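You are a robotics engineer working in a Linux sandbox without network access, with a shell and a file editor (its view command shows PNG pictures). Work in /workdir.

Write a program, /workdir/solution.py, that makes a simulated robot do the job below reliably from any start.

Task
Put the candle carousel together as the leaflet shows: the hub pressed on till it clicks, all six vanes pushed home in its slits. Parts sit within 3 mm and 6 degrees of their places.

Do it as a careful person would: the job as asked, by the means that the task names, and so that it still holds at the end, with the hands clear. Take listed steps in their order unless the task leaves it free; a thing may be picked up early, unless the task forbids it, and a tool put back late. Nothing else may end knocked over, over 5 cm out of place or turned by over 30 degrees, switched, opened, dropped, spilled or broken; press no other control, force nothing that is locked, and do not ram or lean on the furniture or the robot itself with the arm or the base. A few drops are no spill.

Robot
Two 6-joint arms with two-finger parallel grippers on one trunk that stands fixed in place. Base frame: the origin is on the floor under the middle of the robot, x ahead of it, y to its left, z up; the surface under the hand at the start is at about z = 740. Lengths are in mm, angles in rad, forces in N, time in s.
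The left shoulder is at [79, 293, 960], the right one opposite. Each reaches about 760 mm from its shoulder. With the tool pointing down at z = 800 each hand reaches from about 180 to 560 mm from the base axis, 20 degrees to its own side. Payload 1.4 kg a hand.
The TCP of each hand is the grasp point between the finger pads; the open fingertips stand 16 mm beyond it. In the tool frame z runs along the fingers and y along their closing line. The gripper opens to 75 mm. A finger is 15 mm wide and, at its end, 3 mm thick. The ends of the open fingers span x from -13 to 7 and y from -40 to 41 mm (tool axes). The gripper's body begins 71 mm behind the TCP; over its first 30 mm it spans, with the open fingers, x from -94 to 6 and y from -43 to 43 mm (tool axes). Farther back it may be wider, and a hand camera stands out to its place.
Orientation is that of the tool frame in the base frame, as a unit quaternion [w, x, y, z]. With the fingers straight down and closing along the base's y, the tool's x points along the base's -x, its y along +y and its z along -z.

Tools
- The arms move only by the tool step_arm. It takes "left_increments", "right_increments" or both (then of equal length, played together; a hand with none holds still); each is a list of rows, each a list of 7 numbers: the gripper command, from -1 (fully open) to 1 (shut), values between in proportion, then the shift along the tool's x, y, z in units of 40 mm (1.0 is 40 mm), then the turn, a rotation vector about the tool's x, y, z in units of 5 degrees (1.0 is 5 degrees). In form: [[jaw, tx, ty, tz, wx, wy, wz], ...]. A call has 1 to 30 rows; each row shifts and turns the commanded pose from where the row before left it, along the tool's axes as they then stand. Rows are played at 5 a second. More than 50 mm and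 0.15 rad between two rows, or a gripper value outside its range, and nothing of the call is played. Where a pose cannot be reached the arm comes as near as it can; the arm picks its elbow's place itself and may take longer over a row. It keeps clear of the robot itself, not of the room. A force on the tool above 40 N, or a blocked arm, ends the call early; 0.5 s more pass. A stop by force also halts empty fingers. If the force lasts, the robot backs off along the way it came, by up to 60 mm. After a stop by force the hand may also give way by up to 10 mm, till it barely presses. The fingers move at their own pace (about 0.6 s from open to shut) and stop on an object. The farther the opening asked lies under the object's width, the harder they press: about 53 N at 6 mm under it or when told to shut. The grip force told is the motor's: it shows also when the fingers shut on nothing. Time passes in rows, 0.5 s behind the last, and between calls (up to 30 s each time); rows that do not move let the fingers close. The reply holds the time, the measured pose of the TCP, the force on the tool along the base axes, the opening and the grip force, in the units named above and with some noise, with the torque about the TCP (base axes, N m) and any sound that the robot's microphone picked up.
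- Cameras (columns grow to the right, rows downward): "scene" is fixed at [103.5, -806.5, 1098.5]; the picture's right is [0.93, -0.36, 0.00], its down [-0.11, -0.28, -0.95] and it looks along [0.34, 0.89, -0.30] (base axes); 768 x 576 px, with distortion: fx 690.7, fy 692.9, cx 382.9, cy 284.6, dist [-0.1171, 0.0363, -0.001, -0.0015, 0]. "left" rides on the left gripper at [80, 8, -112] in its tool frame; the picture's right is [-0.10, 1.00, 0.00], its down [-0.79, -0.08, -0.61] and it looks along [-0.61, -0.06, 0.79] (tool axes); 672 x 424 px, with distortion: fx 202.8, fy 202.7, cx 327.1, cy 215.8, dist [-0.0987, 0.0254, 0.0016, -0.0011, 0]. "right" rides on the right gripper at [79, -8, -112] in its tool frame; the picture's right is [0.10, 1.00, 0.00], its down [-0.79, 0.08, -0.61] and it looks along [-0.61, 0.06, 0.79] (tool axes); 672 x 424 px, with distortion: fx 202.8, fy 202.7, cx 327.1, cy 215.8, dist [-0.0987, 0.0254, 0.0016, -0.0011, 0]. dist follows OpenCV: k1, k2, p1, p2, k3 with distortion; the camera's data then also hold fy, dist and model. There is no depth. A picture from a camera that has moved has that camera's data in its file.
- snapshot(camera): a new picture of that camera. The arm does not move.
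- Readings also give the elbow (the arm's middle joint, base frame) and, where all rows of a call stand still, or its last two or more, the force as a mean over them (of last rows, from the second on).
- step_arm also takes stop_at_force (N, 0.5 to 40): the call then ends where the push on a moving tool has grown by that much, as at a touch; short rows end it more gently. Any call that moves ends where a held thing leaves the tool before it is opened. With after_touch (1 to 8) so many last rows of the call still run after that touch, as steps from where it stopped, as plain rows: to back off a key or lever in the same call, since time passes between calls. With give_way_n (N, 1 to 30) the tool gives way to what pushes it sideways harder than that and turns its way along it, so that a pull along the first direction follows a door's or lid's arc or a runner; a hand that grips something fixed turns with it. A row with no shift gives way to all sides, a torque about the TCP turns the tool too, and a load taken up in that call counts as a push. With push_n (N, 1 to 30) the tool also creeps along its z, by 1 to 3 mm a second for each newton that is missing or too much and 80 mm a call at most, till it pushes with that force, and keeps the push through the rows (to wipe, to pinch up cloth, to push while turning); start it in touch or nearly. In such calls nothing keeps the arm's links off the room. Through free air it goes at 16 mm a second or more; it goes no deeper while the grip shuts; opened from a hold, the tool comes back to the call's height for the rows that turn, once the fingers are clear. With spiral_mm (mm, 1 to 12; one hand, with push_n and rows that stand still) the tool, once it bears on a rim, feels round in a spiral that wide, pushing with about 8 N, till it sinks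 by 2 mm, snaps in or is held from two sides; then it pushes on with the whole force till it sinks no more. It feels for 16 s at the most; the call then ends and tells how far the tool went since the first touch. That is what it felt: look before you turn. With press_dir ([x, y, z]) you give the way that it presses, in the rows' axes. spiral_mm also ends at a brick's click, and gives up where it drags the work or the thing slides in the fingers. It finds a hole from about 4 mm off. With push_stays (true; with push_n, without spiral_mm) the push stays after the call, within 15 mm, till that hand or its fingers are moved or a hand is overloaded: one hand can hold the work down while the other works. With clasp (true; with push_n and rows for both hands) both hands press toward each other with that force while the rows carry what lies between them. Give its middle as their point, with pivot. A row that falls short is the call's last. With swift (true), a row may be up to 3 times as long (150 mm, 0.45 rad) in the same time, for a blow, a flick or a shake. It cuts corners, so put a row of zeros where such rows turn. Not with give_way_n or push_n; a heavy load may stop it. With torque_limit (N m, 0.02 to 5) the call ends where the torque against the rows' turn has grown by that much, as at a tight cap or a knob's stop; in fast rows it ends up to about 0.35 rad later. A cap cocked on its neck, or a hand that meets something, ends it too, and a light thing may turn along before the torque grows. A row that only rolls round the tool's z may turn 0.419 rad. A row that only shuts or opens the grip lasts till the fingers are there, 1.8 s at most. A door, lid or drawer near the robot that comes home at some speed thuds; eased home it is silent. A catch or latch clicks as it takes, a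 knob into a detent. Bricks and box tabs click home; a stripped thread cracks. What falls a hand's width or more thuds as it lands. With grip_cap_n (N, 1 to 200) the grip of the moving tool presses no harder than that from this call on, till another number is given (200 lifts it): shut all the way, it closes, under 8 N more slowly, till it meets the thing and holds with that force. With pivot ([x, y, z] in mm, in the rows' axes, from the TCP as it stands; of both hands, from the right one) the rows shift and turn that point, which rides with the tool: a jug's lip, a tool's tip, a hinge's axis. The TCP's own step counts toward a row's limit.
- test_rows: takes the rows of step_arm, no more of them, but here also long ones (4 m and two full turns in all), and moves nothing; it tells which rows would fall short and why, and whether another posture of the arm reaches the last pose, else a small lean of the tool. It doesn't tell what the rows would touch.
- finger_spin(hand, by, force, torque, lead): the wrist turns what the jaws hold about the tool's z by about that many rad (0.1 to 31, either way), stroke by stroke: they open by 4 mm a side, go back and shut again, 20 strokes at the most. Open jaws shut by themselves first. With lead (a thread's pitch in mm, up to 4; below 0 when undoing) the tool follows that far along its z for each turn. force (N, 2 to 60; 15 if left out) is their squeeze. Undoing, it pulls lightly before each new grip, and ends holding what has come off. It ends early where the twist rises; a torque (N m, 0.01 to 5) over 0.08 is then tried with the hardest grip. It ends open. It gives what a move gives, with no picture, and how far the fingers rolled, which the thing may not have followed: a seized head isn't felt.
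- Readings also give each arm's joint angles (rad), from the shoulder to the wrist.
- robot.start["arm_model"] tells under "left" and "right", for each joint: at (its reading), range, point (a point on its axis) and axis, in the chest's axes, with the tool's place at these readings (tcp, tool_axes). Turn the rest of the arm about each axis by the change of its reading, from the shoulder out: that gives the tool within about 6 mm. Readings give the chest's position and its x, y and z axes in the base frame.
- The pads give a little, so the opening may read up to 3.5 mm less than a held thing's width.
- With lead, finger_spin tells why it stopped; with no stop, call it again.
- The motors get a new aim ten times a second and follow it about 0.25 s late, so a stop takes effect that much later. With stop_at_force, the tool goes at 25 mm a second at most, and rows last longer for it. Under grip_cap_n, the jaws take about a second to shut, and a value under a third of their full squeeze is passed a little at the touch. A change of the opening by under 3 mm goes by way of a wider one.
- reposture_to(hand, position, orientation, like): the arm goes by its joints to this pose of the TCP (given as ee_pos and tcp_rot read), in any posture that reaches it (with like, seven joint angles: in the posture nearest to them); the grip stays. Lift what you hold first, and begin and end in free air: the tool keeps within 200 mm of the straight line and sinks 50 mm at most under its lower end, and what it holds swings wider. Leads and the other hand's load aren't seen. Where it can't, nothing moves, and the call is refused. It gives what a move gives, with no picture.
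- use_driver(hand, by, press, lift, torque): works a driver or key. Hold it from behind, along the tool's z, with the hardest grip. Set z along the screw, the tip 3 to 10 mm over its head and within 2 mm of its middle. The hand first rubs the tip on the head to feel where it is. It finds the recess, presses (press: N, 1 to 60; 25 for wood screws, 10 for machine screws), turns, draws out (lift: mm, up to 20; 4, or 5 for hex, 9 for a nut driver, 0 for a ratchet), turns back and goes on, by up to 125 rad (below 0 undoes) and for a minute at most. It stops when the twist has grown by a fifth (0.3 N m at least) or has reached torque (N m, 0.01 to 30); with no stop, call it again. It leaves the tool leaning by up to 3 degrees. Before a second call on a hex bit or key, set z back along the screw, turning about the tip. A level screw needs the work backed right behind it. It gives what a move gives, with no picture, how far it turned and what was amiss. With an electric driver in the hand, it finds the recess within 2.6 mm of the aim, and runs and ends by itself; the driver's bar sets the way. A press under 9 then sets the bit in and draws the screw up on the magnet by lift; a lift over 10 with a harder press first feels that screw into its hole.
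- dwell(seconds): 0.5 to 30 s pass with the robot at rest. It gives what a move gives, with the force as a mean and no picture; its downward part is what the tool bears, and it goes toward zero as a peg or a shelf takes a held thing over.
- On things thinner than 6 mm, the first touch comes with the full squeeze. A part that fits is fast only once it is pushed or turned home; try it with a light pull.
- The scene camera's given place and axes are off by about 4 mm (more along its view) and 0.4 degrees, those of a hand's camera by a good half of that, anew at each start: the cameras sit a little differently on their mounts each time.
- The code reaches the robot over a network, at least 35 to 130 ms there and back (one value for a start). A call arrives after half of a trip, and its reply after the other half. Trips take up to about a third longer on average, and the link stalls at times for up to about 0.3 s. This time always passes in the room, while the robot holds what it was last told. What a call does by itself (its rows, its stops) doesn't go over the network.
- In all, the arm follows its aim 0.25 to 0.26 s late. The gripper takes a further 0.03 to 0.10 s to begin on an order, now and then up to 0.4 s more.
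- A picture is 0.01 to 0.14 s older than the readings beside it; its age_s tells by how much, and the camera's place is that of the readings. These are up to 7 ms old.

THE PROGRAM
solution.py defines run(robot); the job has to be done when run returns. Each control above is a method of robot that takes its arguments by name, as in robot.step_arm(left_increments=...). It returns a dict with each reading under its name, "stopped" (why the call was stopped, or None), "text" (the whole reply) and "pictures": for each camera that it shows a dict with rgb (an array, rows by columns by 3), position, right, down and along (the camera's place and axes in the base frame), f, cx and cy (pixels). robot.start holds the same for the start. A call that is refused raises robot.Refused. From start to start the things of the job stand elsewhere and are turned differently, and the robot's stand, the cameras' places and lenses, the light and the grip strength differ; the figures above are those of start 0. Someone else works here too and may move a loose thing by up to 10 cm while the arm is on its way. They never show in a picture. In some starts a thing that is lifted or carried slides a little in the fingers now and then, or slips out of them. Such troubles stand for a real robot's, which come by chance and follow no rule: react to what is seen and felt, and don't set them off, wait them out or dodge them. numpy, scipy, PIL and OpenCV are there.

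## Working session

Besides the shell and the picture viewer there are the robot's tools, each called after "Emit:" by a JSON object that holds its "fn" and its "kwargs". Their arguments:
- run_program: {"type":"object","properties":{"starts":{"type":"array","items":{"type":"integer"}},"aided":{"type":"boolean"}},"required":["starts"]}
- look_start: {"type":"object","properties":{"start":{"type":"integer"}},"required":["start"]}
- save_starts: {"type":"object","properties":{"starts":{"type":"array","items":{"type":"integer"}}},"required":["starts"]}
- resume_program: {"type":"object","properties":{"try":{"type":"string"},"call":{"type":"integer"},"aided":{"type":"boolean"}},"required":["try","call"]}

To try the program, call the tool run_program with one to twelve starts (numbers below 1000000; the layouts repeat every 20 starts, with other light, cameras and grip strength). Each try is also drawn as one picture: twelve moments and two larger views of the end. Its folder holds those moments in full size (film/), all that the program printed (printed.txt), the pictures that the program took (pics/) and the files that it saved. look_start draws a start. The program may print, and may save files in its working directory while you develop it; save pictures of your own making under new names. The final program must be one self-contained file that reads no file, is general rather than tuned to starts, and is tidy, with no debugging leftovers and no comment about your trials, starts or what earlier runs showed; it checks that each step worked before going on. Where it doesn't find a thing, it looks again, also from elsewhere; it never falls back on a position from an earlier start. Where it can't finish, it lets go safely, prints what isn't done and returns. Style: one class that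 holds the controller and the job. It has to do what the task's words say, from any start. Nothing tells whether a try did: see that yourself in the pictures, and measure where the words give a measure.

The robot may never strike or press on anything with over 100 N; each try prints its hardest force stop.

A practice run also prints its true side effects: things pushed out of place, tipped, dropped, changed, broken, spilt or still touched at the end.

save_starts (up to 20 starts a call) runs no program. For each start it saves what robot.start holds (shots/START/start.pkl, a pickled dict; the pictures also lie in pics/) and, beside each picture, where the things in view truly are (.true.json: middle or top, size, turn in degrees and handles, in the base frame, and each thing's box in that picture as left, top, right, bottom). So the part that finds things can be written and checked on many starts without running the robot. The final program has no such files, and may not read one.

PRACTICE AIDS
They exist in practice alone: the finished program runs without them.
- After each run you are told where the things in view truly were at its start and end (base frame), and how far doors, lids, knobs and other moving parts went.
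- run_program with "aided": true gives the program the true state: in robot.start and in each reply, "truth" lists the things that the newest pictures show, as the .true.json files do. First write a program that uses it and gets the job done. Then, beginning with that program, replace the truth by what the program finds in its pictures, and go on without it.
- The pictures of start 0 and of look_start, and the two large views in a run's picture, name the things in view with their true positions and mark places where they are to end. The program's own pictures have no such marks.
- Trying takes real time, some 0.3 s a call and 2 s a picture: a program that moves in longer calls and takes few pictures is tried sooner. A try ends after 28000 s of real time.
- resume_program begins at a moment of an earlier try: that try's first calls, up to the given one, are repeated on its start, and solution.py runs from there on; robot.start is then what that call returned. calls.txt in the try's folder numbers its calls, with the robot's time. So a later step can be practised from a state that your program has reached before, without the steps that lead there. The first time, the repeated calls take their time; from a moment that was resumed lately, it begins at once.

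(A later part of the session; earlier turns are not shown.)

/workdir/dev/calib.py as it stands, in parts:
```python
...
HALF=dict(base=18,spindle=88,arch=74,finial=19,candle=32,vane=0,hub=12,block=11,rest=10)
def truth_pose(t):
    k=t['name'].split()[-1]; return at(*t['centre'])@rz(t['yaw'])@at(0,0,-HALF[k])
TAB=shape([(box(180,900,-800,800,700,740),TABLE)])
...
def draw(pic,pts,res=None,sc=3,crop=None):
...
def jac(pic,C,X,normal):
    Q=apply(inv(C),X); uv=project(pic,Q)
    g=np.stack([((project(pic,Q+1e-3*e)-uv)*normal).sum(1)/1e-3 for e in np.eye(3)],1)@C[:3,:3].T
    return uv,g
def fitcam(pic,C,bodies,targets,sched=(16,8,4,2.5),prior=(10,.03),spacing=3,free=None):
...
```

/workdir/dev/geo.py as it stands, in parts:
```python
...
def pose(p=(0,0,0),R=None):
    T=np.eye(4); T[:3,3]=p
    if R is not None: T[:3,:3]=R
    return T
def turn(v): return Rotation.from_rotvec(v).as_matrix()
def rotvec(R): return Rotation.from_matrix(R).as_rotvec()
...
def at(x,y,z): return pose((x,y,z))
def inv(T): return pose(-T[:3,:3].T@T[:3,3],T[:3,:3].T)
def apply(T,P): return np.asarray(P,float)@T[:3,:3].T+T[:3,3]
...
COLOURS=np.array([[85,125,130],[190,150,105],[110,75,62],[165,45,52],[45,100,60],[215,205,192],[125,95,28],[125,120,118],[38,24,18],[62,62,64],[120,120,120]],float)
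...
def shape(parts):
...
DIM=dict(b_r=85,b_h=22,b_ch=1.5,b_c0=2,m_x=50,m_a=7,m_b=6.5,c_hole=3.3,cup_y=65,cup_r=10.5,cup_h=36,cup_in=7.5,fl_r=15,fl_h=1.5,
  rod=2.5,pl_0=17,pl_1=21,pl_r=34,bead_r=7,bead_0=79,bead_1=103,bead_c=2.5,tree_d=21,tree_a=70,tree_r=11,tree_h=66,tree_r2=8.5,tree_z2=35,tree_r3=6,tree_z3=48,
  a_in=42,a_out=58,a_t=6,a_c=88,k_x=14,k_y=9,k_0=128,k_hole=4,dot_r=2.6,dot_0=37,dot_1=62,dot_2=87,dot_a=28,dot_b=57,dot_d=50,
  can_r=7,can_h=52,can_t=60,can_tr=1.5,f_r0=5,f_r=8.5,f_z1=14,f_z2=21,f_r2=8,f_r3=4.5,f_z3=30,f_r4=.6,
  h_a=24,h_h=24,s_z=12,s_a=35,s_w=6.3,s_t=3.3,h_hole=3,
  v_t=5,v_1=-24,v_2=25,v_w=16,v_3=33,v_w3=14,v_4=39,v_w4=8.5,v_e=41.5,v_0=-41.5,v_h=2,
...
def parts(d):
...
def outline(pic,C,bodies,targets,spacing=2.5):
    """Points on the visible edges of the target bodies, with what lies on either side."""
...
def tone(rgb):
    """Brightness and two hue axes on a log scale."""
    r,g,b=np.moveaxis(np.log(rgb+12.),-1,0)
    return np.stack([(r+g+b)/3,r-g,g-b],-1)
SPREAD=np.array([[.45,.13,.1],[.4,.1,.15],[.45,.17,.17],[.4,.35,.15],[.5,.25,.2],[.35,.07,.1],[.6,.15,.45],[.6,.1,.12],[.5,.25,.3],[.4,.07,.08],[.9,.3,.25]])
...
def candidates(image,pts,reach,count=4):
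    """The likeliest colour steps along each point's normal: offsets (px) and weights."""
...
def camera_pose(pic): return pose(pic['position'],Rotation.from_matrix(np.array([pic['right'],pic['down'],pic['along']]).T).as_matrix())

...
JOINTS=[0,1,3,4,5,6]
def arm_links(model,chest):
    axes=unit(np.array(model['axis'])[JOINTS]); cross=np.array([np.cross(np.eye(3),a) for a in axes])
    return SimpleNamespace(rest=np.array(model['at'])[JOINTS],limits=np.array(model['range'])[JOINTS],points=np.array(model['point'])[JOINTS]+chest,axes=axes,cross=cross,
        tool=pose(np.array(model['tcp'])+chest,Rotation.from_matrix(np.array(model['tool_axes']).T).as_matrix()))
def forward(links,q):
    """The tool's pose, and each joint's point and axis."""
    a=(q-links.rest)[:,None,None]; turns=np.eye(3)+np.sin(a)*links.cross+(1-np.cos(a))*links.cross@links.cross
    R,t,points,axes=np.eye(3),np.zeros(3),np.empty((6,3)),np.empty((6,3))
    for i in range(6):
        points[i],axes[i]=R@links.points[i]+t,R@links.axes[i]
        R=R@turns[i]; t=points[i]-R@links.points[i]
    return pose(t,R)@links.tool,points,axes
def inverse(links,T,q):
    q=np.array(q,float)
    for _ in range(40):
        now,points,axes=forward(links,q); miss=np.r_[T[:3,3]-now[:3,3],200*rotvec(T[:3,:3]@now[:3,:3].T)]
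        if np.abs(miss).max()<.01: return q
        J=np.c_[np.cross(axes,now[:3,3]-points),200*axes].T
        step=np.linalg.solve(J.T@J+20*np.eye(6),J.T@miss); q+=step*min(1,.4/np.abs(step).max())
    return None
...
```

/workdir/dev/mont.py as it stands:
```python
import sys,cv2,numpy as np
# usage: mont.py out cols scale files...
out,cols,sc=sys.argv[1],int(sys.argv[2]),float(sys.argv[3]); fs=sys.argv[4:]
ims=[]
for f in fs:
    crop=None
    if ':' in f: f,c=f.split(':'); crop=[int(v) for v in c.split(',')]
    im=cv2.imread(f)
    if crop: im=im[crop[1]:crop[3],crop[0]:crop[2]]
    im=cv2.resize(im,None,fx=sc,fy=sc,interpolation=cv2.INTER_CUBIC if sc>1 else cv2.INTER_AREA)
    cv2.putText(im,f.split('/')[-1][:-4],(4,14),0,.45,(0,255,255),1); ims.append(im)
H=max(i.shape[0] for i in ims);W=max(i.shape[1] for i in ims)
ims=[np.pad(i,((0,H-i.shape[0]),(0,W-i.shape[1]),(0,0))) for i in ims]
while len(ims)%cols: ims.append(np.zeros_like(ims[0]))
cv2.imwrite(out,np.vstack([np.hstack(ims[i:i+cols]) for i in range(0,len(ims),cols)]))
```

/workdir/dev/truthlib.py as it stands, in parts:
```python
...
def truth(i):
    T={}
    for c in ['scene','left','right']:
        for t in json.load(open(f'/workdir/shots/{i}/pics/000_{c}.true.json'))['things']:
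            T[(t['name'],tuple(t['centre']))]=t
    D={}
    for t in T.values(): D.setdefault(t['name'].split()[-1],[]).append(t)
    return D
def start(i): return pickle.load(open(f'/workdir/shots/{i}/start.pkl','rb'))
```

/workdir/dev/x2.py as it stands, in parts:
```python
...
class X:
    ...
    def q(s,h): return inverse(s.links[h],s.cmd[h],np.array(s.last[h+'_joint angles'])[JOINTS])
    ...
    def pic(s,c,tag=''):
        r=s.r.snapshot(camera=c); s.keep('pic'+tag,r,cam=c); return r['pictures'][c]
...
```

```bash
cd /workdir
cat > dev/watchdog.py <<'EOF'

def _watchdog(seconds):
    import signal, threading, os, sys
    def bell(*_): raise KeyboardInterrupt('watchdog')
    try: signal.signal(signal.SIGALRM, bell); signal.alarm(seconds)
    except Exception as e: print('no alarm', e)
    def kill(): print('watchdog kill', flush=True); os._exit(3)
    t = threading.Timer(seconds + 60, kill); t.daemon = True; t.start()
    def off():
        t.cancel()
        try: signal.alarm(0)
        except Exception: pass
    return off
EOF
ls runs; ls runs/003_start7 2>/dev/null; tail -3 runs/003_start7/calls.txt 2>/dev/null
cat > dev/cal2.py <<'EOF'
import sys; sys.path.insert(0,'/workdir/dev')
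from calib import *
import pickle,time
def quatpose(p,q): return pose(p,Rotation.from_quat([*q[1:],q[0]]).as_matrix())
def hand(S,T,op): return [(S['finger'],T@at(0,op/2,0)),(S['finger2'],T@at(0,-op/2,0)),(S['palm'],T)]
def coarse(pic,C,bodies,targets,R=28):
    image=cv2.GaussianBlur(pic['rgb'].astype(np.float32),(0,0),.8)
    pts=outline(pic,C,bodies,targets,5)
    off,w=candidates(image,pts,R*1.2,10)
    g=np.arange(-R,R+1,2.);sh=np.stack(np.meshgrid(g,g),-1).reshape(-1,2)
    pr=sh@pts.normal.T
    sc=np.array([(w*np.exp(-.5*((off-p[:,None])/2.5)**2)).max(1).sum() for p in pr]);b=sh[sc.argmax()]
    return C@pose(R=turn([b[1]/pic['f']/1.15,-b[0]/pic['f']/1.15,0]))
if __name__=='__main__':
  S={k:shape(v) for k,v in parts(DIM).items()}
  out=[]
  for run in sys.argv[1:]:
    L=pickle.load(open(run+'/log.pkl','rb')); things=[t for t in L[0]['truth'] if t['name'].split()[-1] in HALF]
    names=[t['name'].split()[-1] for t in things]; obj=[(S[k],truth_pose(t)) for k,t in zip(names,things)];n=len(obj)
    prev={}
    for j,d in enumerate(L):
        if not d['tag'].startswith('pic'): continue
        h=d['cam'];pic=d['pictures'][h];C0=camera_pose(pic);T=quatpose(d[h+'_ee_pos'],d[h+'_tcp_rot']);M=inv(T)@C0
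        def B(C): return obj+[(TAB,np.eye(4))]+hand(S,C@inv(M),d[h+'_opening'])
        C=T@prev.get(h,np.eye(4))@M
        C=coarse(pic,C,B(C),range(n))
        C,pts,res,W=fitcam(pic,C,B(C),range(n),sched=(16,10),prior=(15,.05),spacing=5)
        C,pts,res,W=fitcam(pic,C,B(C),range(n),sched=(6,3,2.5),prior=(15,.05),spacing=4)
        E=inv(T)@C@inv(M); prev[h]=E
        links=arm_links(L[0]['arm_model'][h],np.array([0,0,960.]));q=inverse(links,T,np.array(d[h+'_joint angles'])[JOINTS]);qt=inverse(links,T@E,q)
        print(j,h[0],d['tag'][3:4],f'{W.mean():.2f} {np.sqrt((W*res**2).sum()/W.sum()):.2f}','q',q,'dq',np.degrees(qt-q),'dp',((T@E)[:3,3]-T[:3,3]).round(1))
        out.append(dict(run=run,j=j,h=h,pic=pic,C=C,M=M,T=T,q=q,qt=qt,op=d[h+'_opening'],names=names,poses=[o[1] for o in obj],W=W.mean(),links=links,cmd=d['cmd'][h]))
  pickle.dump(out,open('/workdir/dev/fits.pkl','wb'))
EOF
timeout 500 python3 dev/cal2.py runs/003_start0 runs/003_start13 > v/out.txt; head -52 v/out.txt
```

```text
002_start0
003_start0
003_start13
003_start7
pics
printed.txt
solution.py
3 l  0.56 0.56 q [ 0.64  0.48  1.91  0.19  1.08 -0.67] dq [-0.63 -0.74  1.16 -0.83 -1.08  1.23] dp [-1.8  2.9  1.6]
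5 l  0.59 0.48 q [0.31 0.16 1.73 0.89 1.73 0.42] dq [ 0.1  -1.08  1.13 -0.85 -1.28  1.78] dp [-2.6 -5.   1.1]
7 l  0.62 0.51 q [ 0.66  0.87  0.78  1.24  1.7  -0.18] dq [-0.31 -0.45  1.26 -0.99 -1.21  1.37] dp [-1.3 -1.3 -2.6]
9 l  0.60 0.49 q [ 0.18 -0.41  2.47  0.67  1.63 -0.13] dq [-0.28 -1.65  1.04 -0.54 -1.76  1.41] dp [-2.4 -4.8  0.2]
11 l  0.63 0.40 q [0.04 0.12 1.88 0.67 1.87 0.33] dq [-0.7  -1.2   1.05 -0.78 -2.44  1.2 ] dp [-1.1 -3.3  1.2]
13 l  0.63 0.53 q [ 0.65  0.68  1.05  1.12  1.61 -0.15] dq [ 0.01 -1.33  2.51 -1.87 -0.93  1.62] dp [-3.7 -2.3 -1.3]
15 l b 0.64 0.53 q [ 0.64  0.7   1.03  1.14  1.6  -0.16] dq [ 0.05 -1.04  2.18 -1.64 -1.06  1.53] dp [-3.8 -2.9 -2. ]
17 l  0.57 0.57 q [0.46 0.49 1.69 0.47 1.12 0.03] dq [-0.09 -0.78  1.22 -1.07 -1.03  1.32] dp [-3.3 -1.6  2.2]
19 l  0.61 0.48 q [0.22 0.29 1.76 0.91 1.55 0.17] dq [-0.24 -1.38  1.67 -1.46 -1.59  1.47] dp [-2.2 -3.9  1. ]
21 l  0.64 0.53 q [ 0.65  0.36  1.55  0.81  1.44 -0.38] dq [-0.01 -0.89  1.16 -0.78 -0.66  1.7 ] dp [-3.8 -1.   0.8]
23 l  0.64 0.48 q [-0.19 -0.06  2.2   0.96  1.57  0.27] dq [-0.83 -1.24  0.88 -0.78 -2.33  0.99] dp [ 0.9 -4.4  1.1]
25 l  0.63 0.45 q [ 0.15 -0.11  2.43  0.28  1.86  0.52] dq [-0.8  -1.19  1.05 -0.9  -2.06  1.21] dp [-0.8 -2.4  0.9]
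27 l  0.54 0.54 q [0.95 0.53 1.46 0.83 2.27 1.03] dq [-0.25  0.28  0.52 -0.68 -1.07  1.54] dp [-0.3 -1.8 -5.6]
29 l b 0.54 0.53 q [0.95 0.53 1.47 0.82 2.28 1.03] dq [-0.08  0.37  0.51 -0.66 -0.96  1.64] dp [-1.2 -2.5 -6.1]
31 l  0.63 0.54 q [0.59 0.68 0.96 1.23 1.39 0.35] dq [-0.06 -0.94  1.89 -1.53 -0.94  1.57] dp [-2.  -2.6 -0.1]
33 l  0.64 0.48 q [0.25 0.4  1.73 1.02 1.56 0.03] dq [-0.38 -1.38  1.82 -1.71 -1.69  1.49] dp [-2.  -3.6 -0.2]
35 l  0.61 0.53 q [ 0.59  0.47  1.56  0.75  1.21 -0.86] dq [-0.47 -0.91  1.26 -0.88 -1.04  1.44] dp [-2.3  1.4  1.4]
37 l  0.63 0.49 q [ 0.04  0.12  1.73  1.25  1.58 -0.25] dq [-0.44 -1.02  0.67 -0.61 -1.96  1.44] dp [-1.1 -4.7  1.2]
39 l  0.67 0.41 q [-0.05  0.18  1.69  0.98  1.7   0.55] dq [-0.74 -0.95  0.73 -0.63 -2.32  1.08] dp [-0.1 -2.9  2.5]
41 l  0.67 0.50 q [ 0.7   0.76  0.79  1.42  1.56 -0.29] dq [-0.01 -1.26  2.54 -1.82 -0.92  1.82] dp [-3.3 -2.5 -1.7]
43 l b 0.65 0.50 q [ 0.7   0.77  0.78  1.43  1.55 -0.3 ] dq [ 0.09 -1.11  2.51 -1.81 -1.05  1.73] dp [-3.8 -3.3 -2.6]
45 l  0.59 0.53 q [0.61 0.51 1.29 1.1  1.62 0.46] dq [ 0.14 -0.67  1.33 -1.14 -1.    1.74] dp [-3.1 -4.1 -1. ]
47 l  0.64 0.51 q [ 0.44  0.28  1.88  0.97  1.56 -1.14] dq [-0.4  -1.47  1.84 -1.52 -1.69  1.47] dp [-4.5 -1.5 -1.1]
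50 l  0.59 0.49 q [0.51 0.62 1.39 1.12 1.57 1.18] dq [-0.57 -0.67  1.17 -1.25 -1.17  1.59] dp [ 1.6 -0.7  0.4]
52 l  0.62 0.47 q [ 0.12 -0.32  2.43  0.69  1.53 -0.35] dq [-0.48 -1.49  0.98 -0.58 -1.88  1.33] dp [-2.1 -4.4  0.5]
54 l  0.69 0.42 q [-0.11 -0.    1.92  0.9   1.56  1.11] dq [-0.68 -1.16  0.9  -0.75 -2.11  1.27] dp [ 0.  -2.6  3.9]
56 l  0.58 0.57 q [0.62 0.62 1.4  0.9  1.64 0.45] dq [-0.19 -0.67  1.36 -1.26 -1.16  1.51] dp [-1.9 -2.3 -0.8]
58 l b 0.58 0.56 q [0.62 0.62 1.4  0.89 1.64 0.44] dq [-0.12 -0.56  1.32 -1.26 -1.03  1.44] dp [-2.  -2.4 -1.4]
61 r  0.65 0.51 q [0.67 0.9  1.06 1.17 1.57 1.63] dq [ 0.72 -1.27  2.4  -2.37  3.33  2.59] dp [ 4.2 -1.6 -2.3]
63 r  0.61 0.58 q [ 0.54  0.11  2.4   0.25  1.62 -0.31] dq [ 2.36 -0.09 -0.21 -1.06  3.6   3.63] dp [2.6 6.9 3.3]
65 r  0.67 0.61 q [-0.07  0.14  1.85  0.93  1.54  0.92] dq [ 2.09 -1.61  0.7  -0.83  3.97  3.57] dp [2.2 2.  3.9]
67 r  0.62 0.48 q [0.71 0.67 1.04 1.06 1.51 0.55] dq [ 0.97 -0.4   0.79 -1.72  3.11  2.35] dp [ 3.4  4.1 -0.3]
69 r  0.61 0.47 q [0.64 0.56 1.78 0.14 1.39 0.18] dq [ 1.17 -0.29 -0.17 -0.38  3.41  2.21] dp [1.7 3.8 3. ]
71 r  0.58 0.53 q [ 0.39  0.12  2.49  0.05  1.27 -0.88] dq [ 2.47 -0.87  0.37 -1.2   3.79  3.67] dp [0.3 4.8 3.4]
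73 r b 0.59 0.54 q [ 0.39  0.11  2.5   0.04  1.27 -0.88] dq [ 2.11 -0.96  0.32 -1.11  3.66  3.63] dp [1.2 3.4 4. ]
75 r  0.64 0.57 q [-0.02  0.02  1.95  0.77  1.52 -0.19] dq [ 1.41 -1.32  0.42 -0.79  2.59  3.14] dp [1.1 3.  5.7]
77 r  0.61 0.50 q [0.77 0.46 1.93 0.04 1.79 0.37] dq [ 1.02 -0.4   0.08 -0.7   3.07  1.91] dp [1.5 2.8 5.4]
79 r  0.62 0.44 q [ 0.83  0.68  1.43  0.49  1.67 -0.02] dq [ 0.99  0.41 -0.86 -0.28  3.27  2.28] dp [2.3 4.4 2.7]
81 r  0.66 0.54 q [ 0.17  0.2   1.79  0.96  1.07 -0.29] dq [ 1.59 -1.15  0.87 -2.14  2.98  3.71] dp [2.  3.9 0.2]
83 r  0.49 0.69 q [-0.08  0.79  1.41  1.    1.55  0.7 ] dq [ 1.73 -1.35  1.27 -1.87  3.83  3.48] dp [4.9 2.5 1.4]
85 r  0.61 0.52 q [ 0.68  1.08  0.85  1.28  1.55 -0.25] dq [ 1.1   0.81 -1.27 -0.79  2.8   3.  ] dp [ 3.6  6.4 -2. ]
87 r b 0.59 0.54 q [ 0.68  1.1   0.84  1.3   1.55 -0.25] dq [ 1.17  0.47 -0.51 -1.27  2.82  2.93] dp [ 2.8  6.3 -2.7]
89 r  0.67 0.48 q [ 0.7   0.81  1.02  1.06  1.55 -0.45] dq [ 1.33  1.79 -3.54  1.55  3.33  2.98] dp [1.8 6.6 2.6]
91 r  0.63 0.52 q [ 0.59 -0.09  1.97  0.84  1.72 -0.16] dq [ 2.54 -0.92  1.11 -1.87  3.69  3.51] dp [-0.8  6.4  2. ]
93 r  0.49 0.56 q [ 0.06  0.03  2.53 -0.04  1.56 -0.09] dq [ 1.44 -1.7   0.25  0.05  2.96  3.03] dp [1.5 1.9 7.6]
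95 r  0.67 0.46 q [ 0.84  0.94  0.63  1.37  1.53 -0.72] dq [ 1.55  4.37 -8.24  3.71  3.21  3.06] dp [-0.4  8.5  0.9]
97 r  0.71 0.44 q [ 0.7   0.32  1.53  0.8   1.43 -0.72] dq [ 2.21  0.23 -1.36  0.51  4.01  3.17] dp [-3.   6.8  5.6]
99 r  0.55 0.56 q [0.35 0.08 2.02 0.62 1.64 0.33] dq [ 1.66 -1.2   0.85 -1.37  3.26  3.07] dp [1.7 3.5 4. ]
101 r b 0.53 0.56 q [0.35 0.08 2.03 0.61 1.65 0.34] dq [ 1.21 -1.19  0.68 -1.18  3.24  3.04] dp [2.8 1.1 4.8]
103 r  0.68 0.59 q [-0.21  0.21  1.73  1.01  1.62  0.68] dq [ 2.16 -0.92 -1.31  1.34  4.1   4.13] dp [ 3.1  2.6 10. ]
106 r  0.65 0.45 q [ 0.83  1.07  0.75  1.29  1.48 -1.17] dq [ 1.45  1.78 -3.15  1.    3.19  3.21] dp [-0.6  5.7  0.3]
3 l  0.60 0.53 q [ 0.69  0.56  1.41  0.87  1.57 -0.04] dq [ -1.79   7.16 -10.11  11.05   2.13  -2.97] dp [ 9.  21.1 -7.8]Traceback (most recent call last):
  File "/workdir/dev/cal2.py", line 31, in <module>
    print(j,h[0],d['tag'][3:4],f'{W.mean():.2f} {np.sqrt((W*res**2).sum()/W.sum()):.2f}','q',q,'dq',np.degrees(qt-q),'dp',((T@E)[:3,3]-T[:3,3]).round(1))
                                                                                                               ~~^~
TypeError: unsupported operand type(s) for -: 'NoneType' and 'float'
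```

```bash
cd /workdir; cat >> dev/geo.py <<'EOF'

def classify(image):
    """For each pixel, the share that each material has in explaining its colour."""
    shade=tone(image).astype(np.float32); mean=tone(COLOURS).astype(np.float32); spread=SPREAD.astype(np.float32)
    fit=np.stack([1/(1+(((shade-m)/s)**2).sum(-1)/6)**4/s.prod() for m,s in zip(mean,spread)])
    return fit/fit.sum(0)
def search(shares,pts,motion,rng):
    """The mix of image motions (points, 2, modes; unit variance) that lays the outline best on the right materials."""
    keep=pts.sides[:,0]!=pts.sides[:,1]; modes=motion.shape[2]
    if keep.sum()<10: return np.zeros(modes)
    keep=rng.permutation(np.flatnonzero(keep))[:350]
    uv,normal,sides,motion=pts.uv[keep],pts.normal[keep],pts.sides[keep],motion[keep].astype(np.float32)
    extent=np.sqrt((motion**2).sum((1,2)).mean()); H,W=shares.shape[1:]
    tries=rng.normal(size=(3000,modes)); tries[0]=0
    for scale in(1,.5,.25,.12,.06):
        blur=float(np.clip(.15*extent*scale,.7,5)); soft=np.stack([cv2.GaussianBlur(s,(0,0),blur) for s in shares])
        moved=uv.astype(np.float32)+np.einsum('nkm,tm->tnk',motion,tries.astype(np.float32),optimize=True); score=-.003*len(uv)*(tries**2).sum(1)
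        for k,sign in enumerate((-1,1)):
            p=(moved+sign*(1+blur)*normal+.5).astype(int); x,y=p[...,0].clip(0,W-1),p[...,1].clip(0,H-1)
            score+=(soft[sides[:,k],y,x]-soft[sides[:,1-k],y,x]).sum(1)
        best=tries[np.argsort(-score)[:20]]
        tries=np.vstack([best,np.repeat(best,40,0)+rng.normal(size=(800,modes))*scale*.35])
    return best[0]
EOF
python3 - <<'EOF'
s=open('/workdir/dev/cal2.py').read()
a=s.index('def coarse');b=s.index("if __name__")
s=s[:a]+'''rng=np.random.default_rng(0)
def coarse(pic,C,bodies,targets,tcp,sp,sr):
    image=cv2.GaussianBlur(pic['rgb'].astype(np.float32),(0,0),.6)
    pts=outline(pic,C,bodies,targets,5); X=np.zeros((len(pts.uv),3))
    for i in targets: X[pts.body==i]=apply(bodies[i][1],pts.local[pts.body==i])
    mo=[]
    for e in np.eye(2):
        uv,g=jac(pic,C,X,np.tile(e,(len(X),1))); mo.append(-np.c_[g*sp,np.cross(X-tcp,g)*sr])
    d=search(classify(image),pts,np.stack(mo,1),rng)
    return pose(tcp+d[:3]*sp,turn(d[3:]*sr))@pose(-tcp)@C
'''+s[b:]
s=s.replace("C=coarse(pic,C,B(C),range(n))","C=coarse(pic,C,B(C),range(n),T[:3,3],5,.02 if h in prev else .05)\n        if h not in prev: C=coarse(pic,C,B(C),range(n),T[:3,3],3,.015)")
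s=s.replace("sched=(16,10)","sched=(8,)").replace("sched=(6,3,2.5)","sched=(4,2.5)")
s=s.replace("'q',q,'dq',np.degrees(qt-q),","'rot',np.degrees(rotvec(E[:3,:3])).round(1),")
s=s.replace("  pickle.dump(out","""  for i in(0,2,4,5,9,10,11,12,14,15,16,19):
    D=truth(i);pic=start(i)['pictures']['scene'];names=[k for k in HALF for t in D[k]];obj=[(S[k],truth_pose(t)) for k in HALF for t in D[k]]
    C,pts,res,W=fitcam(pic,camera_pose(pic),obj+[(TAB,np.eye(4))],range(len(obj)),prior=(4,.007))
    out.append(dict(run=i,h='scene',pic=pic,C=C,names=names,poses=[o[1] for o in obj],W=W.mean()))
  pickle.dump(out""")
open('/workdir/dev/cal2.py','w').write(s)
EOF
sed -i 's/tree_a=70/tree_a=110/' dev/geo.py
time timeout 500 python3 dev/cal2.py runs/003_start0 runs/003_start13 > v/out.txt; tail -52 v/out.txt | paste - - | cut -c1-170; python3 dev/calib.py 9
```

```text
106 r  0.65 0.45 rot [1.6 2.7 1.7] dp [-0.6  5.6  0.3]	3 l  0.60 0.54 rot [-2.   8.3  1.4] dp [ 9.  21.  -7.7]
5 l  0.30 0.55 rot [-5.4 10.8  1.2] dp [-26.4  15.2 -23.3]	7 l  0.13 0.56 rot [-5.2  7.5  1. ] dp [ 18.5  36.2 -17.4]
9 l  0.14 0.55 rot [-3.7 10.4  1.5] dp [  3.2  41.6 -22.8]	11 l  0.19 0.48 rot [-2.8  8.9 -0.8] dp [-33.6  14.7 -17.2]
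13 l  0.61 0.51 rot [-3.4  9.4  1.7] dp [ -6.5  21.5 -27.9]	15 l b 0.60 0.51 rot [-3.3  7.   1.8] dp [ -4.4  19.7 -19.6]
17 l  0.61 0.52 rot [ 2.8  7.8 -0.8] dp [  8.9  12.6 -21.3]	19 l  0.63 0.51 rot [-3.2  7.4  2.7] dp [-3.5  6.4 -6. ]
21 l  0.60 0.52 rot [3.8 7.7 0.3] dp [ 10.4  17.4 -17.6]	23 l  0.70 0.44 rot [2.1 6.7 1.4] dp [2.  6.1 1.1]
25 l  0.11 0.54 rot [0.8 7.4 1.1] dp [-9.1 -7.9 -1.7]	27 l  0.63 0.49 rot [3.8 8.1 0.8] dp [13.3 19.6 -3.5]
29 l b 0.62 0.51 rot [4.3 8.1 0.9] dp [12.1 18.2 -3.9]	31 l  0.59 0.50 rot [1.9 8.3 1.6] dp [ 7.3 17.2 -7.5]
33 l  0.59 0.52 rot [-2.7  7.7  2.2] dp [ -0.9  10.5 -11.3]	35 l  0.60 0.55 rot [-2.1  8.3  1.7] dp [  8.2  19.1 -13.8]
37 l  0.66 0.46 rot [-7.2  2.9  2.8] dp [ -5.9   1.  -10.1]	39 l  0.66 0.40 rot [-5.6  4.9  3.4] dp [ -7.5  -3.  -11. ]
41 l  0.63 0.54 rot [-1.7  8.5  1. ] dp [  8.7  17.4 -18.2]	43 l b 0.62 0.55 rot [-1.4  8.4  1.1] dp [  8.2  15.6 -18.4]
45 l  0.60 0.51 rot [-4.   6.   6.2] dp [ 13.1  20.3 -11.3]	47 l  0.38 0.57 rot [-4.3  6.1  0.5] dp [ -3.1   3.4 -21.7]
49 l  0.42 0.57 rot [4.2 5.3 0.4] dp [  9.2  16.4 -19.9]	51 l  0.52 0.51 rot [-0.9  6.9  1.9] dp [-0.6  8.8 -0.4]
53 l  0.67 0.44 rot [ 1.6  6.8 -1.6] dp [-5.8 -4.4 -6.3]	55 l  0.59 0.51 rot [3.5 7.7 0.8] dp [13.2 17.  -2.6]
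57 l b 0.61 0.49 rot [3.6 7.7 1.1] dp [13.3 16.1 -2.5]	60 r  0.61 0.52 rot [ 0.6 -0.7 -1.2] dp [-5.1 -0.3 -1.5]
62 r  0.46 0.57 rot [ 0.4 -0.9 -0.9] dp [-3.3  3.3 -0.1]	64 r  0.48 0.61 rot [ 0.8 -0.7 -0.7] dp [-1.7  4.6  1.6]
66 r  0.61 0.46 rot [ 0.7 -0.4 -1.2] dp [-3.6  0.9 -2.2]	68 r  0.59 0.51 rot [ 0.6 -0.6 -1.2] dp [-2.9  1.5 -2. ]
70 r  0.53 0.60 rot [ 1.3 -0.2 -1.2] dp [-3.8  1.2 -1. ]	72 r b 0.54 0.61 rot [ 1.3 -0.3 -1. ] dp [-3.  -0.2 -0.8]
74 r  0.60 0.55 rot [ 0.9  0.1 -0.8] dp [-4.   1.   2.5]	76 r  0.60 0.49 rot [ 0.1 -1.1 -1. ] dp [-1.7  3.  -1.1]
78 r  0.64 0.45 rot [ 0.9 -0.2 -1.2] dp [-3.3 -1.1 -2. ]	80 r  0.50 0.57 rot [ 0.4  0.6 -1.3] dp [-2.7 -0.6 -1.2]
82 r  0.60 0.55 rot [ 0.7 -0.  -0.8] dp [-3.  2.  2.]	84 r  0.68 0.45 rot [ 1.  -0.1 -1.3] dp [-4.2  0.4 -1.9]
86 r b 0.71 0.46 rot [ 0.9 -0.1 -1.3] dp [-4.2  0.8 -1.6]	88 r  0.54 0.52 rot [ 0.5 -0.8 -0.9] dp [-1.3  0.1 -1.9]
90 r  0.48 0.58 rot [ 0.9 -0.7 -0.7] dp [-1.   5.6 -0.4]	92 r  0.61 0.54 rot [ 0.4  0.6 -1.1] dp [-4.1  1.3  1.8]
94 r  0.60 0.49 rot [ 0.2  1.1 -1.1] dp [-0.7 -2.7 -1. ]	96 r  0.66 0.45 rot [ 0.7  0.2 -1.3] dp [-4.8  0.8 -2.9]
98 r  0.50 0.60 rot [ 0.6 -0.3 -1.2] dp [-3.3  1.7 -1.2]	100 r b 0.49 0.58 rot [ 0.8 -0.2 -1. ] dp [-2.2  0.2 -0.7]
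102 r  0.67 0.58 rot [-0.2  1.  -0.9] dp [0.2 0.9 2.8]	104 r  0.64 0.47 rot [ 0.7  0.2 -1.1] dp [-3.2 -1.5 -1.4]
real	2m4.020s
user	2m20.916s
sys	0m7.550s
Traceback (most recent call last):
  File "/workdir/dev/calib.py", line 42, in <module>
    bodies=[(S[k],truth_pose(t)) for k in S for t in D[k]];n=len(bodies);bodies.append((TAB,np.eye(4)))
                                                     ~^^^
KeyError: 'finger'
```

View /workdir/v/m.png

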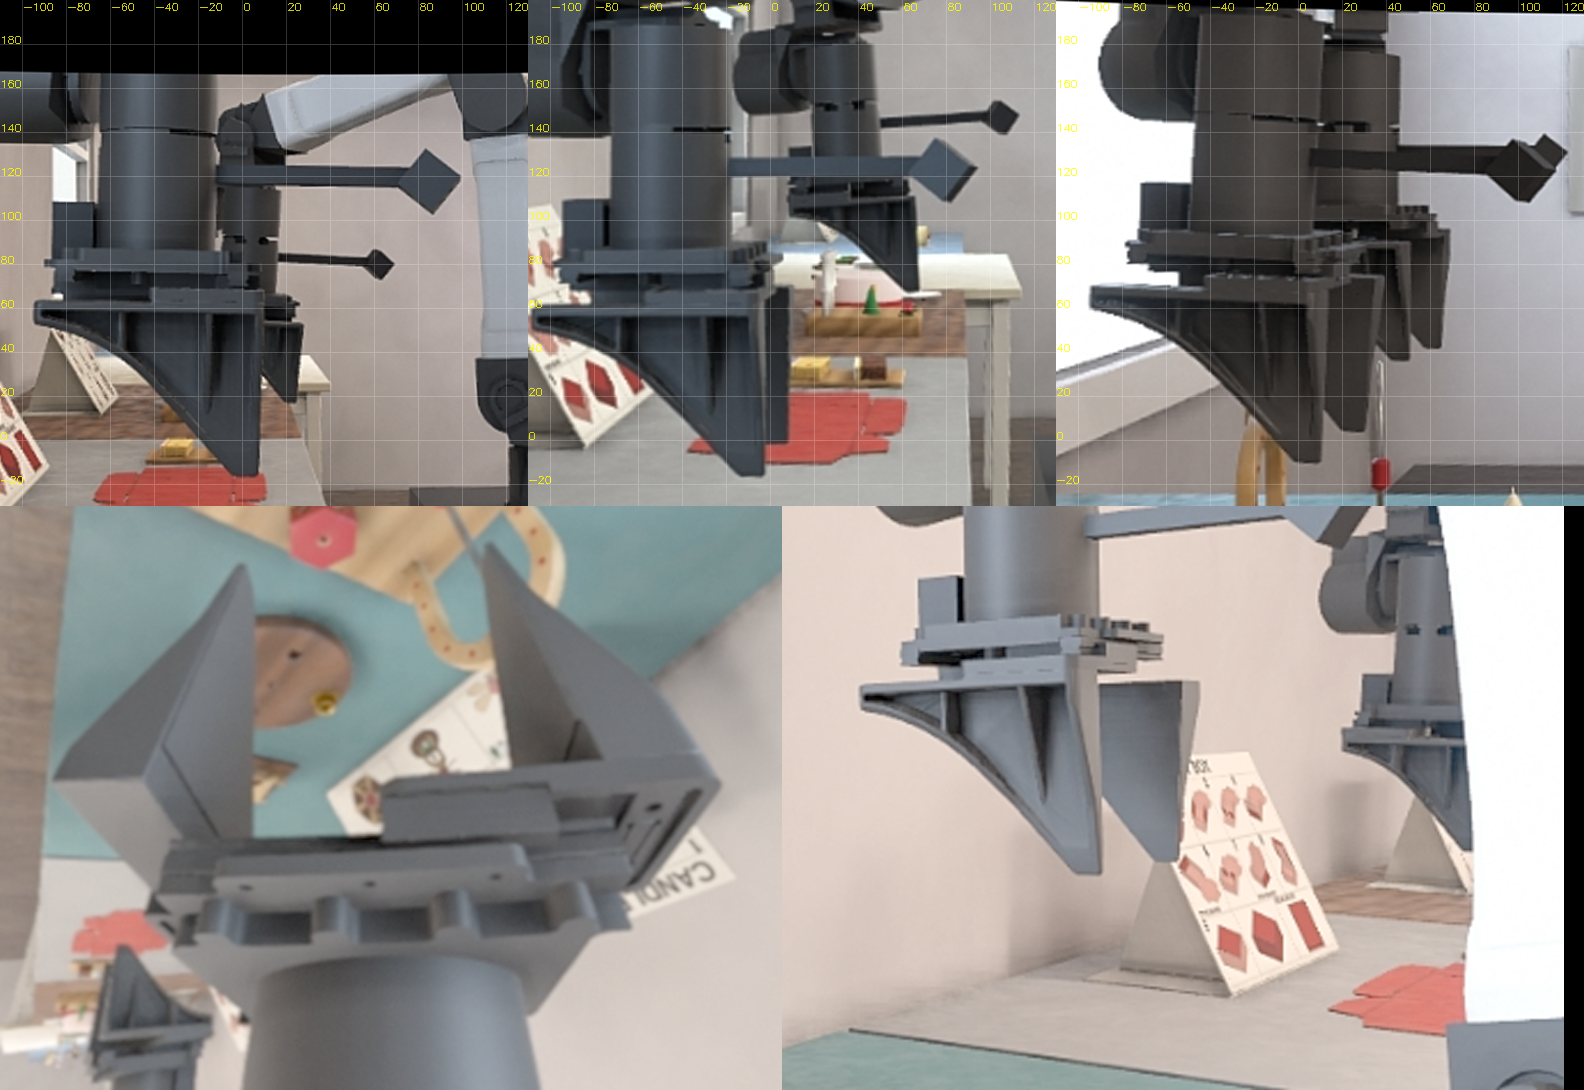

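```bash
cd /workdir; cat > dev/errmodel.py <<'EOF'
import sys; sys.path.insert(0,'/workdir/dev')
from calib import *
import pickle
F=pickle.load(open('dev/fits.pkl','rb'))
def grav(links,q):
    T,P,A=forward(links,q); m=[(1,(P[1]+P[2])/2,1.5),(2,(P[2]+P[3])/2,1.0),(3,(P[3]+P[4])/2,.45),(4,P[5],.4),(5,apply(T,[-44,0,-85]),.7)]
    return np.array([sum(np.cross(c-P[j],[0,0,-9.81*w])@A[j] for k,c,w in m if k>=j) for j in range(6)])/1000
def design(f,kind):
    L=f['links'];q=f['q'];T,P,A=forward(L,q);p=T[:3,3]
    Jq=np.c_[np.cross(A,p-P),A].T; cols=[];sd=[]
    def add(c,s): cols.append(c);sd.append(s)
    for j in range(6): add(Jq[:,j],.06)
    for e in np.eye(3): add(np.r_[e,0,0,0],1.5); add(np.r_[np.cross(e,p-[400,0,760]),e],.006)
    if 'tool' in kind:
        for e in T[:3,:3].T: add(np.r_[e,0,0,0],8); add(np.r_[0,0,0,e],.06)
    if 'cam' in kind:
        for e in T[:3,:3].T: add(np.r_[e,0,0,0],2); add(np.r_[0,0,0,e],.004)
    if 'grav' in kind:
        g=grav(L,q)
        for j in range(1,6): add(Jq[:,j]*g[j],.05)
    if 'gain' in kind:
        for j in range(6): add(Jq[:,j]*(q[j]-[.4,.4,1.6,.8,1.57,0][j]),.03)
    if 'back' in kind:
        s=np.sign(inverse(L,f['cmd'],q)-q)
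        for j in range(6): add(Jq[:,j]*s[j],.005)
    return np.array(cols).T,np.array(sd)
if __name__=='__main__':
  for run in sorted({f['run'] for f in F if f['h']!='scene'}):
    for h in('left','right'):
        G=[f for f in F if f['run']==run and f['h']==h and f['W']>.47]; print(run,h,len(G))
        Y=[]
        for f in G: U=f['C']@inv(f['M']); Y.append(np.r_[U[:3,3]-f['T'][:3,3],rotvec(U[:3,:3]@f['T'][:3,:3].T)])
        Y=np.array(Y); w=np.tile([1,1,1,200,200,200],len(G))*2.
        for kind in('cam','tool','cam grav','cam gain','tool grav','tool gain','tool grav gain','tool grav back'):
            D=[design(f,kind) for f in G];A=np.vstack([d[0] for d in D]);sd=D[0][1]
            x=np.linalg.solve((A.T*w**2)@A+np.diag(1/sd**2),(A.T*w**2)@Y.ravel());r=(Y.ravel()-A@x).reshape(-1,6)
            x2=x.copy();x2[sd<1]*=57.3
            print(f'  {kind:15}',r[:,:3].std(0),np.degrees(r[:,3:].std(0)),x2[:6].round(1),x2[12:].round(1) if kind in('tool grav back','cam') else '')
EOF
timeout 200 python3 dev/errmodel.py
```

```text
runs/003_start0 left 28
  cam             [0.65 0.75 0.66] [0.17 0.13 0.18] [-1.1  0.9  0.2 -0.7 -2.4  1.2] [ 0.  -0.1 -1.   0.  -1.1  0. ]
  tool            [0.65 0.75 0.66] [0.17 0.13 0.18] [-1.1  0.9  0.2 -0.7 -2.4  0.7] 
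  cam grav        [0.64 0.77 0.63] [0.13 0.12 0.16] [-1.   0.4  0.4 -0.7 -2.2  1.2] 
  cam gain        [0.65 0.76 0.62] [0.14 0.13 0.15] [-0.9  0.9 -0.  -0.4 -2.2  1.2] 
  tool grav       [0.64 0.77 0.63] [0.13 0.12 0.16] [-1.   0.4  0.4 -0.7 -2.2  0.7] 
  tool gain       [0.65 0.76 0.62] [0.14 0.13 0.15] [-0.9  0.9 -0.  -0.4 -2.2  0.7] 
  tool grav gain  [0.65 0.76 0.62] [0.13 0.12 0.15] [-0.9  0.7 -0.2 -0.6 -2.2  0.7] 
  tool grav back  [0.63 0.73 0.63] [0.13 0.12 0.15] [-1.   0.3  0.3 -0.7 -2.2  0.7] [-0.1 -0.1 -1.5 -0.1 -0.  -0.5  0.  -0.   0.3  0.6  0.  -0.  -0.   0.  -0.  -0.1 -0. ]
runs/003_start0 right 23
  cam             [0.73 1.66 1.51] [0.41 0.29 0.18] [ 0.6 -0.1  0.4 -0.9  2.   2.4] [-3.5 -0.1 -0.5 -0.4 -2.3  0. ]
  tool            [0.74 1.65 1.51] [0.41 0.29 0.18] [ 0.6 -0.1  0.4 -0.9  2.1  1.3] 
  cam grav        [0.76 1.35 1.33] [0.37 0.28 0.16] [ 0.8 -2.2  1.3 -0.9  2.4  2.5] 
  cam gain        [0.72 1.14 1.28] [0.38 0.29 0.22] [ 0.8 -0.9  0.7 -0.6  2.3  2.5] 
  tool grav       [0.76 1.35 1.33] [0.37 0.28 0.16] [ 0.8 -2.2  1.3 -0.9  2.4  1.3] 
  tool gain       [0.72 1.14 1.28] [0.38 0.28 0.22] [ 0.8 -0.9  0.7 -0.6  2.4  1.3] 
  tool grav gain  [0.7  1.17 1.19] [0.37 0.27 0.21] [ 0.8  0.3  0.5 -1.3  2.3  1.3] 
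  tool grav back  [0.66 1.23 1.3 ] [0.35 0.28 0.15] [ 0.7 -2.1  1.2 -0.9  2.3  1.3] [-3.7 -0.1  0.4 -0.4  0.5  1.3  0.1 -0.1  0.6  0.7 -0.  -0.1 -0.  -0.  -0.  -0.1  0.1]
runs/003_start13 left 21
  cam             [2.08 1.81 3.08] [0.36 0.5  0.2 ] [-1.1  1.9 -3.4  9.8  1.4 -1.1] [ 3.2 -0.2  5.2 -0.1 -4.3 -0. ]
  tool            [2.08 1.8  3.08] [0.36 0.5  0.2 ] [-1.1  1.9 -3.4  9.8  1.4 -0.9] 
  cam grav        [1.55 1.43 2.88] [0.3  0.51 0.2 ] [-1.2  0.1  1.2  9.   1.7 -1.2] 
  cam gain        [1.99 1.17 2.78] [0.3  0.47 0.27] [-1.   1.9 -3.3  9.5  1.5 -1.3] 
  tool grav       [1.55 1.43 2.88] [0.31 0.51 0.2 ] [-1.2  0.1  1.2  9.   1.7 -0.9] 
  tool gain       [1.99 1.15 2.78] [0.3  0.47 0.27] [-1.   1.9 -3.3  9.5  1.5 -1. ] 
  tool grav gain  [1.7  1.15 2.68] [0.32 0.5  0.27] [-1.   6.  -1.9  7.8  1.7 -1. ] 
  tool grav back  [1.47 1.4  2.7 ] [0.32 0.47 0.15] [-1.1  0.1  0.9  8.9  1.9 -0.9] [ 3.6  0.1  4.2 -0.2 -0.7  0.3  0.1 -0.7  2.  -0.6  0.  -0.   0.1 -0.1  0.  -0.2 -0.1]
runs/003_start13 right 22
  cam             [0.86 1.1  0.85] [0.18 0.25 0.19] [ 0.1 -0.2  0.5 -0.2  0.6 -0.4] [ 1.9 -0.2  2.1 -0.1 -1.2 -0. ]
  tool            [0.86 1.1  0.85] [0.18 0.25 0.19] [ 0.1 -0.1  0.5 -0.2  0.6 -0.1] 
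  cam grav        [0.83 0.99 0.7 ] [0.14 0.22 0.19] [ 0.2 -1.9  1.1 -0.1  0.7 -0.4] 
  cam gain        [0.8  0.92 0.72] [0.13 0.25 0.2 ] [ 0.2 -0.8  0.7  0.2  0.7 -0.4] 
  tool grav       [0.82 0.99 0.7 ] [0.14 0.22 0.19] [ 0.2 -2.   1.2 -0.2  0.8 -0.1] 
  tool gain       [0.8  0.93 0.72] [0.13 0.25 0.2 ] [ 0.2 -0.9  0.7  0.2  0.7 -0.1] 
  tool grav gain  [0.8  0.96 0.7 ] [0.13 0.22 0.2 ] [ 0.2 -1.   0.9 -0.2  0.7 -0.1] 
  tool grav back  [0.77 0.91 0.66] [0.15 0.22 0.2 ] [ 0.2 -2.1  1.4 -0.2  0.7 -0.1] [ 2.3 -0.3  2.  -0.4  2.2 -0.3  0.1 -0.1  0.7  2.   0.   0.  -0.  -0.   0.   0.  -0. ]
```

```bash
cd /workdir; cat > dev/ba.py <<'EOF'
import sys; sys.path.insert(0,'/workdir/dev')
from calib import *
from cal2 import hand
import pickle,time,json
import scipy.sparse as sp
F=[f for f in pickle.load(open('dev/fits.pkl','rb')) if f['W']>.47]
D=dict(DIM)
try: D.update(json.load(open('dev/dim.json')))
except Exception: pass
for kv in sys.argv[2:]: k,v=kv.split('=');D[k]=float(v)
FIX=('b_r','pl_r','k_a','k_b','k_h','r_x','r_y','h_h','h_a','g_tip','g_in','v_h','can_r','a_out')
keys=[k for k in D if k not in FIX]; nk=len(keys)
runs={}
for f in F: runs.setdefault(f['run'],dict(P=[p.copy() for p in f['poses']],P0=f.get('poses0',f['poses'])))
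idx=nk
for r in runs.values(): r['i']=idx; idx+=3*len(r['P'])
mounts={}
for f in F:
    f['i']=idx; idx+=6
    if f['h']!='scene' and (f['run'],f['h']) not in mounts: mounts[f['run'],f['h']]=dict(i=idx,d=f.get('dm',np.zeros(3))); idx+=3
N=idx
for it in range(int(sys.argv[1])):
    t0=time.time();P=parts(D);S={k:shape(v) for k,v in P.items()}
    dV={k:np.zeros((nk,)+S[k].V.shape) for k in S}
    for j,k in enumerate(keys):
        for n,v in parts({**D,k:D[k]+.01}).items(): dV[n][j]=(np.vstack([p for p,_ in v])-S[n].V)/.01
    H=np.zeros((N,N));b=np.zeros(N);stat=[];cols={}
    for f in F:
        r=runs[f['run']];names=list(f['names']);bodies=[(S[k],p) for k,p in zip(names,r['P'])];n=len(bodies);tg=list(range(n));C=f['C'];pic=f['pic']
        if f['h']!='scene':
            m=mounts[f['run'],f['h']];T=C@inv(f['M'])@pose(m['d']);bodies+=hand(S,T,f['op']);names+=['finger','finger2','palm'];tg+=[n,n+1]
        bodies.append((TAB,np.eye(4)))
        image=cv2.GaussianBlur(pic['rgb'].astype(np.float32),(0,0),.6)
        pts=outline(pic,C,bodies,tg,4); off,w=candidates(image,pts,3.5)
        sig=1.2 if it<2 else .7
        p=w*np.exp(-.5*(off/sig)**2); W=p.sum(1)/(p.sum(1)+.05); res=(p*off).sum(1)/(p.sum(1)+1e-12)
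        X=np.zeros((len(W),3));J=np.zeros((len(W),nk+3*n+9))
        for i in tg: X[pts.body==i]=apply(bodies[i][1],pts.local[pts.body==i])
        uv,g=jac(pic,C,X,pts.normal)
        for i in tg:
            s=pts.body==i;fm,T=bodies[i];e=pts.edge[s];u=pts.u[s][None,:,None]
            J[s,:nk]=np.einsum('knd,nd->nk',dV[names[i]][:,fm.a[e]]*(1-u)+dV[names[i]][:,fm.b[e]]*u,g[s]@T[:3,:3])
            if i<n:
                J[s,nk+3*i:nk+3*i+3]=np.c_[g[s,:2],np.cross(X[s]-T[:3,3],g[s])[:,2]]; J[s,-9:-3]=-np.c_[g[s],np.cross(X[s]-C[:3,3],g[s])]
            else:
                J[s,-3:]=g[s]@T[:3,:3]; W[s&((pts.sides[:,0]==pts.sides[:,1]))]=0; W[s]*=pts.local[s,2]>-50
        W=W*np.where(pts.sides[:,0]==pts.sides[:,1],.3,1)
        I=np.r_[:nk,r['i']:r['i']+3*n,f['i']:f['i']+6,(m['i'] if f['h']!='scene' else 0)+np.arange(3)]
        if f['h']=='scene': I=I[:-3];J=J[:,:-3]
        H[np.ix_(I,I)]+=(J.T*W)@J;b[I]+=J.T@(W*res);stat.append([W.mean(),np.sqrt((W*res**2).sum()/W.sum())])
        if it==int(sys.argv[1])-1 and f['h']!='scene':
            for k,sg in enumerate((-1,1)):
                q=(uv+sg*2.5*pts.normal+.5).astype(int);c=pic['rgb'][q[:,1].clip(0,423),q[:,0].clip(0,671)].astype(float)
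                for mt in range(11): cols.setdefault((mt,f['run'],f['h']),[]).append(c[(pts.sides[:,k]==mt)&(W>.5)])
    d=np.full(N,1e-4);d[:nk]=1/2**2
    for r in runs.values():
        for i,(p,p0) in enumerate(zip(r['P'],r['P0'])):
            s=slice(r['i']+3*i,r['i']+3*i+3);d[s]=[10,10,40000];b[s]-=d[s]*np.r_[p[:2,3]-p0[:2,3],rotvec(p[:3,:3]@p0[:3,:3].T)[2]]
    for m in mounts.values(): s=slice(m['i'],m['i']+3);d[s]=1/1.3**2;b[s]-=d[s]*m['d']
    Cv=np.linalg.inv(H+np.diag(d));x=Cv@b*1.3
    for j,k in enumerate(keys): D[k]+=x[j]
    for r in runs.values():
        for i,p in enumerate(r['P']): v=x[r['i']+3*i:][:3];r['P'][i]=pose(p[:3,3]+[v[0],v[1],0],turn([0,0,v[2]])@p[:3,:3])
    for m in mounts.values(): m['d']=m['d']+x[m['i']:][:3]
    for f in F: v=x[f['i']:][:6];f['C']=pose(f['C'][:3,3]+v[:3],turn(v[3:])@f['C'][:3,:3])
    print(it,np.mean(stat,0),time.time()-t0,flush=True)
print(' '.join(f'{k}={D[k]:.1f}' + (f'({np.sqrt(Cv[j,j]):.1f})' if Cv[j,j]>.04 else '') for j,k in enumerate(keys)))
print({k:m['d'] for k,m in mounts.items()})
for mt in range(11): 
    o=[np.vstack(v) for k,v in cols.items() if k[0]==mt]; a=np.vstack(o)
    print(mt,np.median(a,0),tone(a).std(0),[np.median(tone(x),0).round(2).tolist() for x in o if len(x)])
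json.dump(D,open('dev/dim.json','w'))
for f in F:
    f['poses0']=runs[f['run']]['P0'];f['poses']=runs[f['run']]['P']
    if f['h']!='scene': f['dm']=mounts[f['run'],f['h']]['d']
pickle.dump(F,open('dev/fits.pkl','wb'))
EOF
cat > dev/show1.py <<'EOF'
import sys; sys.path.insert(0,'/workdir/dev')
from calib import *
from cal2 import hand
import pickle,json
F=pickle.load(open('dev/fits.pkl','rb'));D=dict(DIM)
try: D.update(json.load(open('dev/dim.json')))
except Exception: pass
S={k:shape(v) for k,v in parts(D).items()};ims=[]
for a in sys.argv[1:]:
    f=F[int(a)];bodies=[(S[k],p) for k,p in zip(f['names'],f['poses'])]
    if f['h']!='scene': bodies+=hand(S,f['C']@inv(f['M'])@pose(f.get('dm',(0,0,0))),f['op'])
    pts=outline(f['pic'],f['C'],bodies,range(len(bodies)-1),3); ims.append(draw(f['pic'],pts,sc=2.2,crop=np.array([0,30,672,330])))
cv2.imwrite('v/m.png',np.vstack(ims))
EOF
timeout 100 python3 dev/show1.py 3 22
```

```text
(no output)
```

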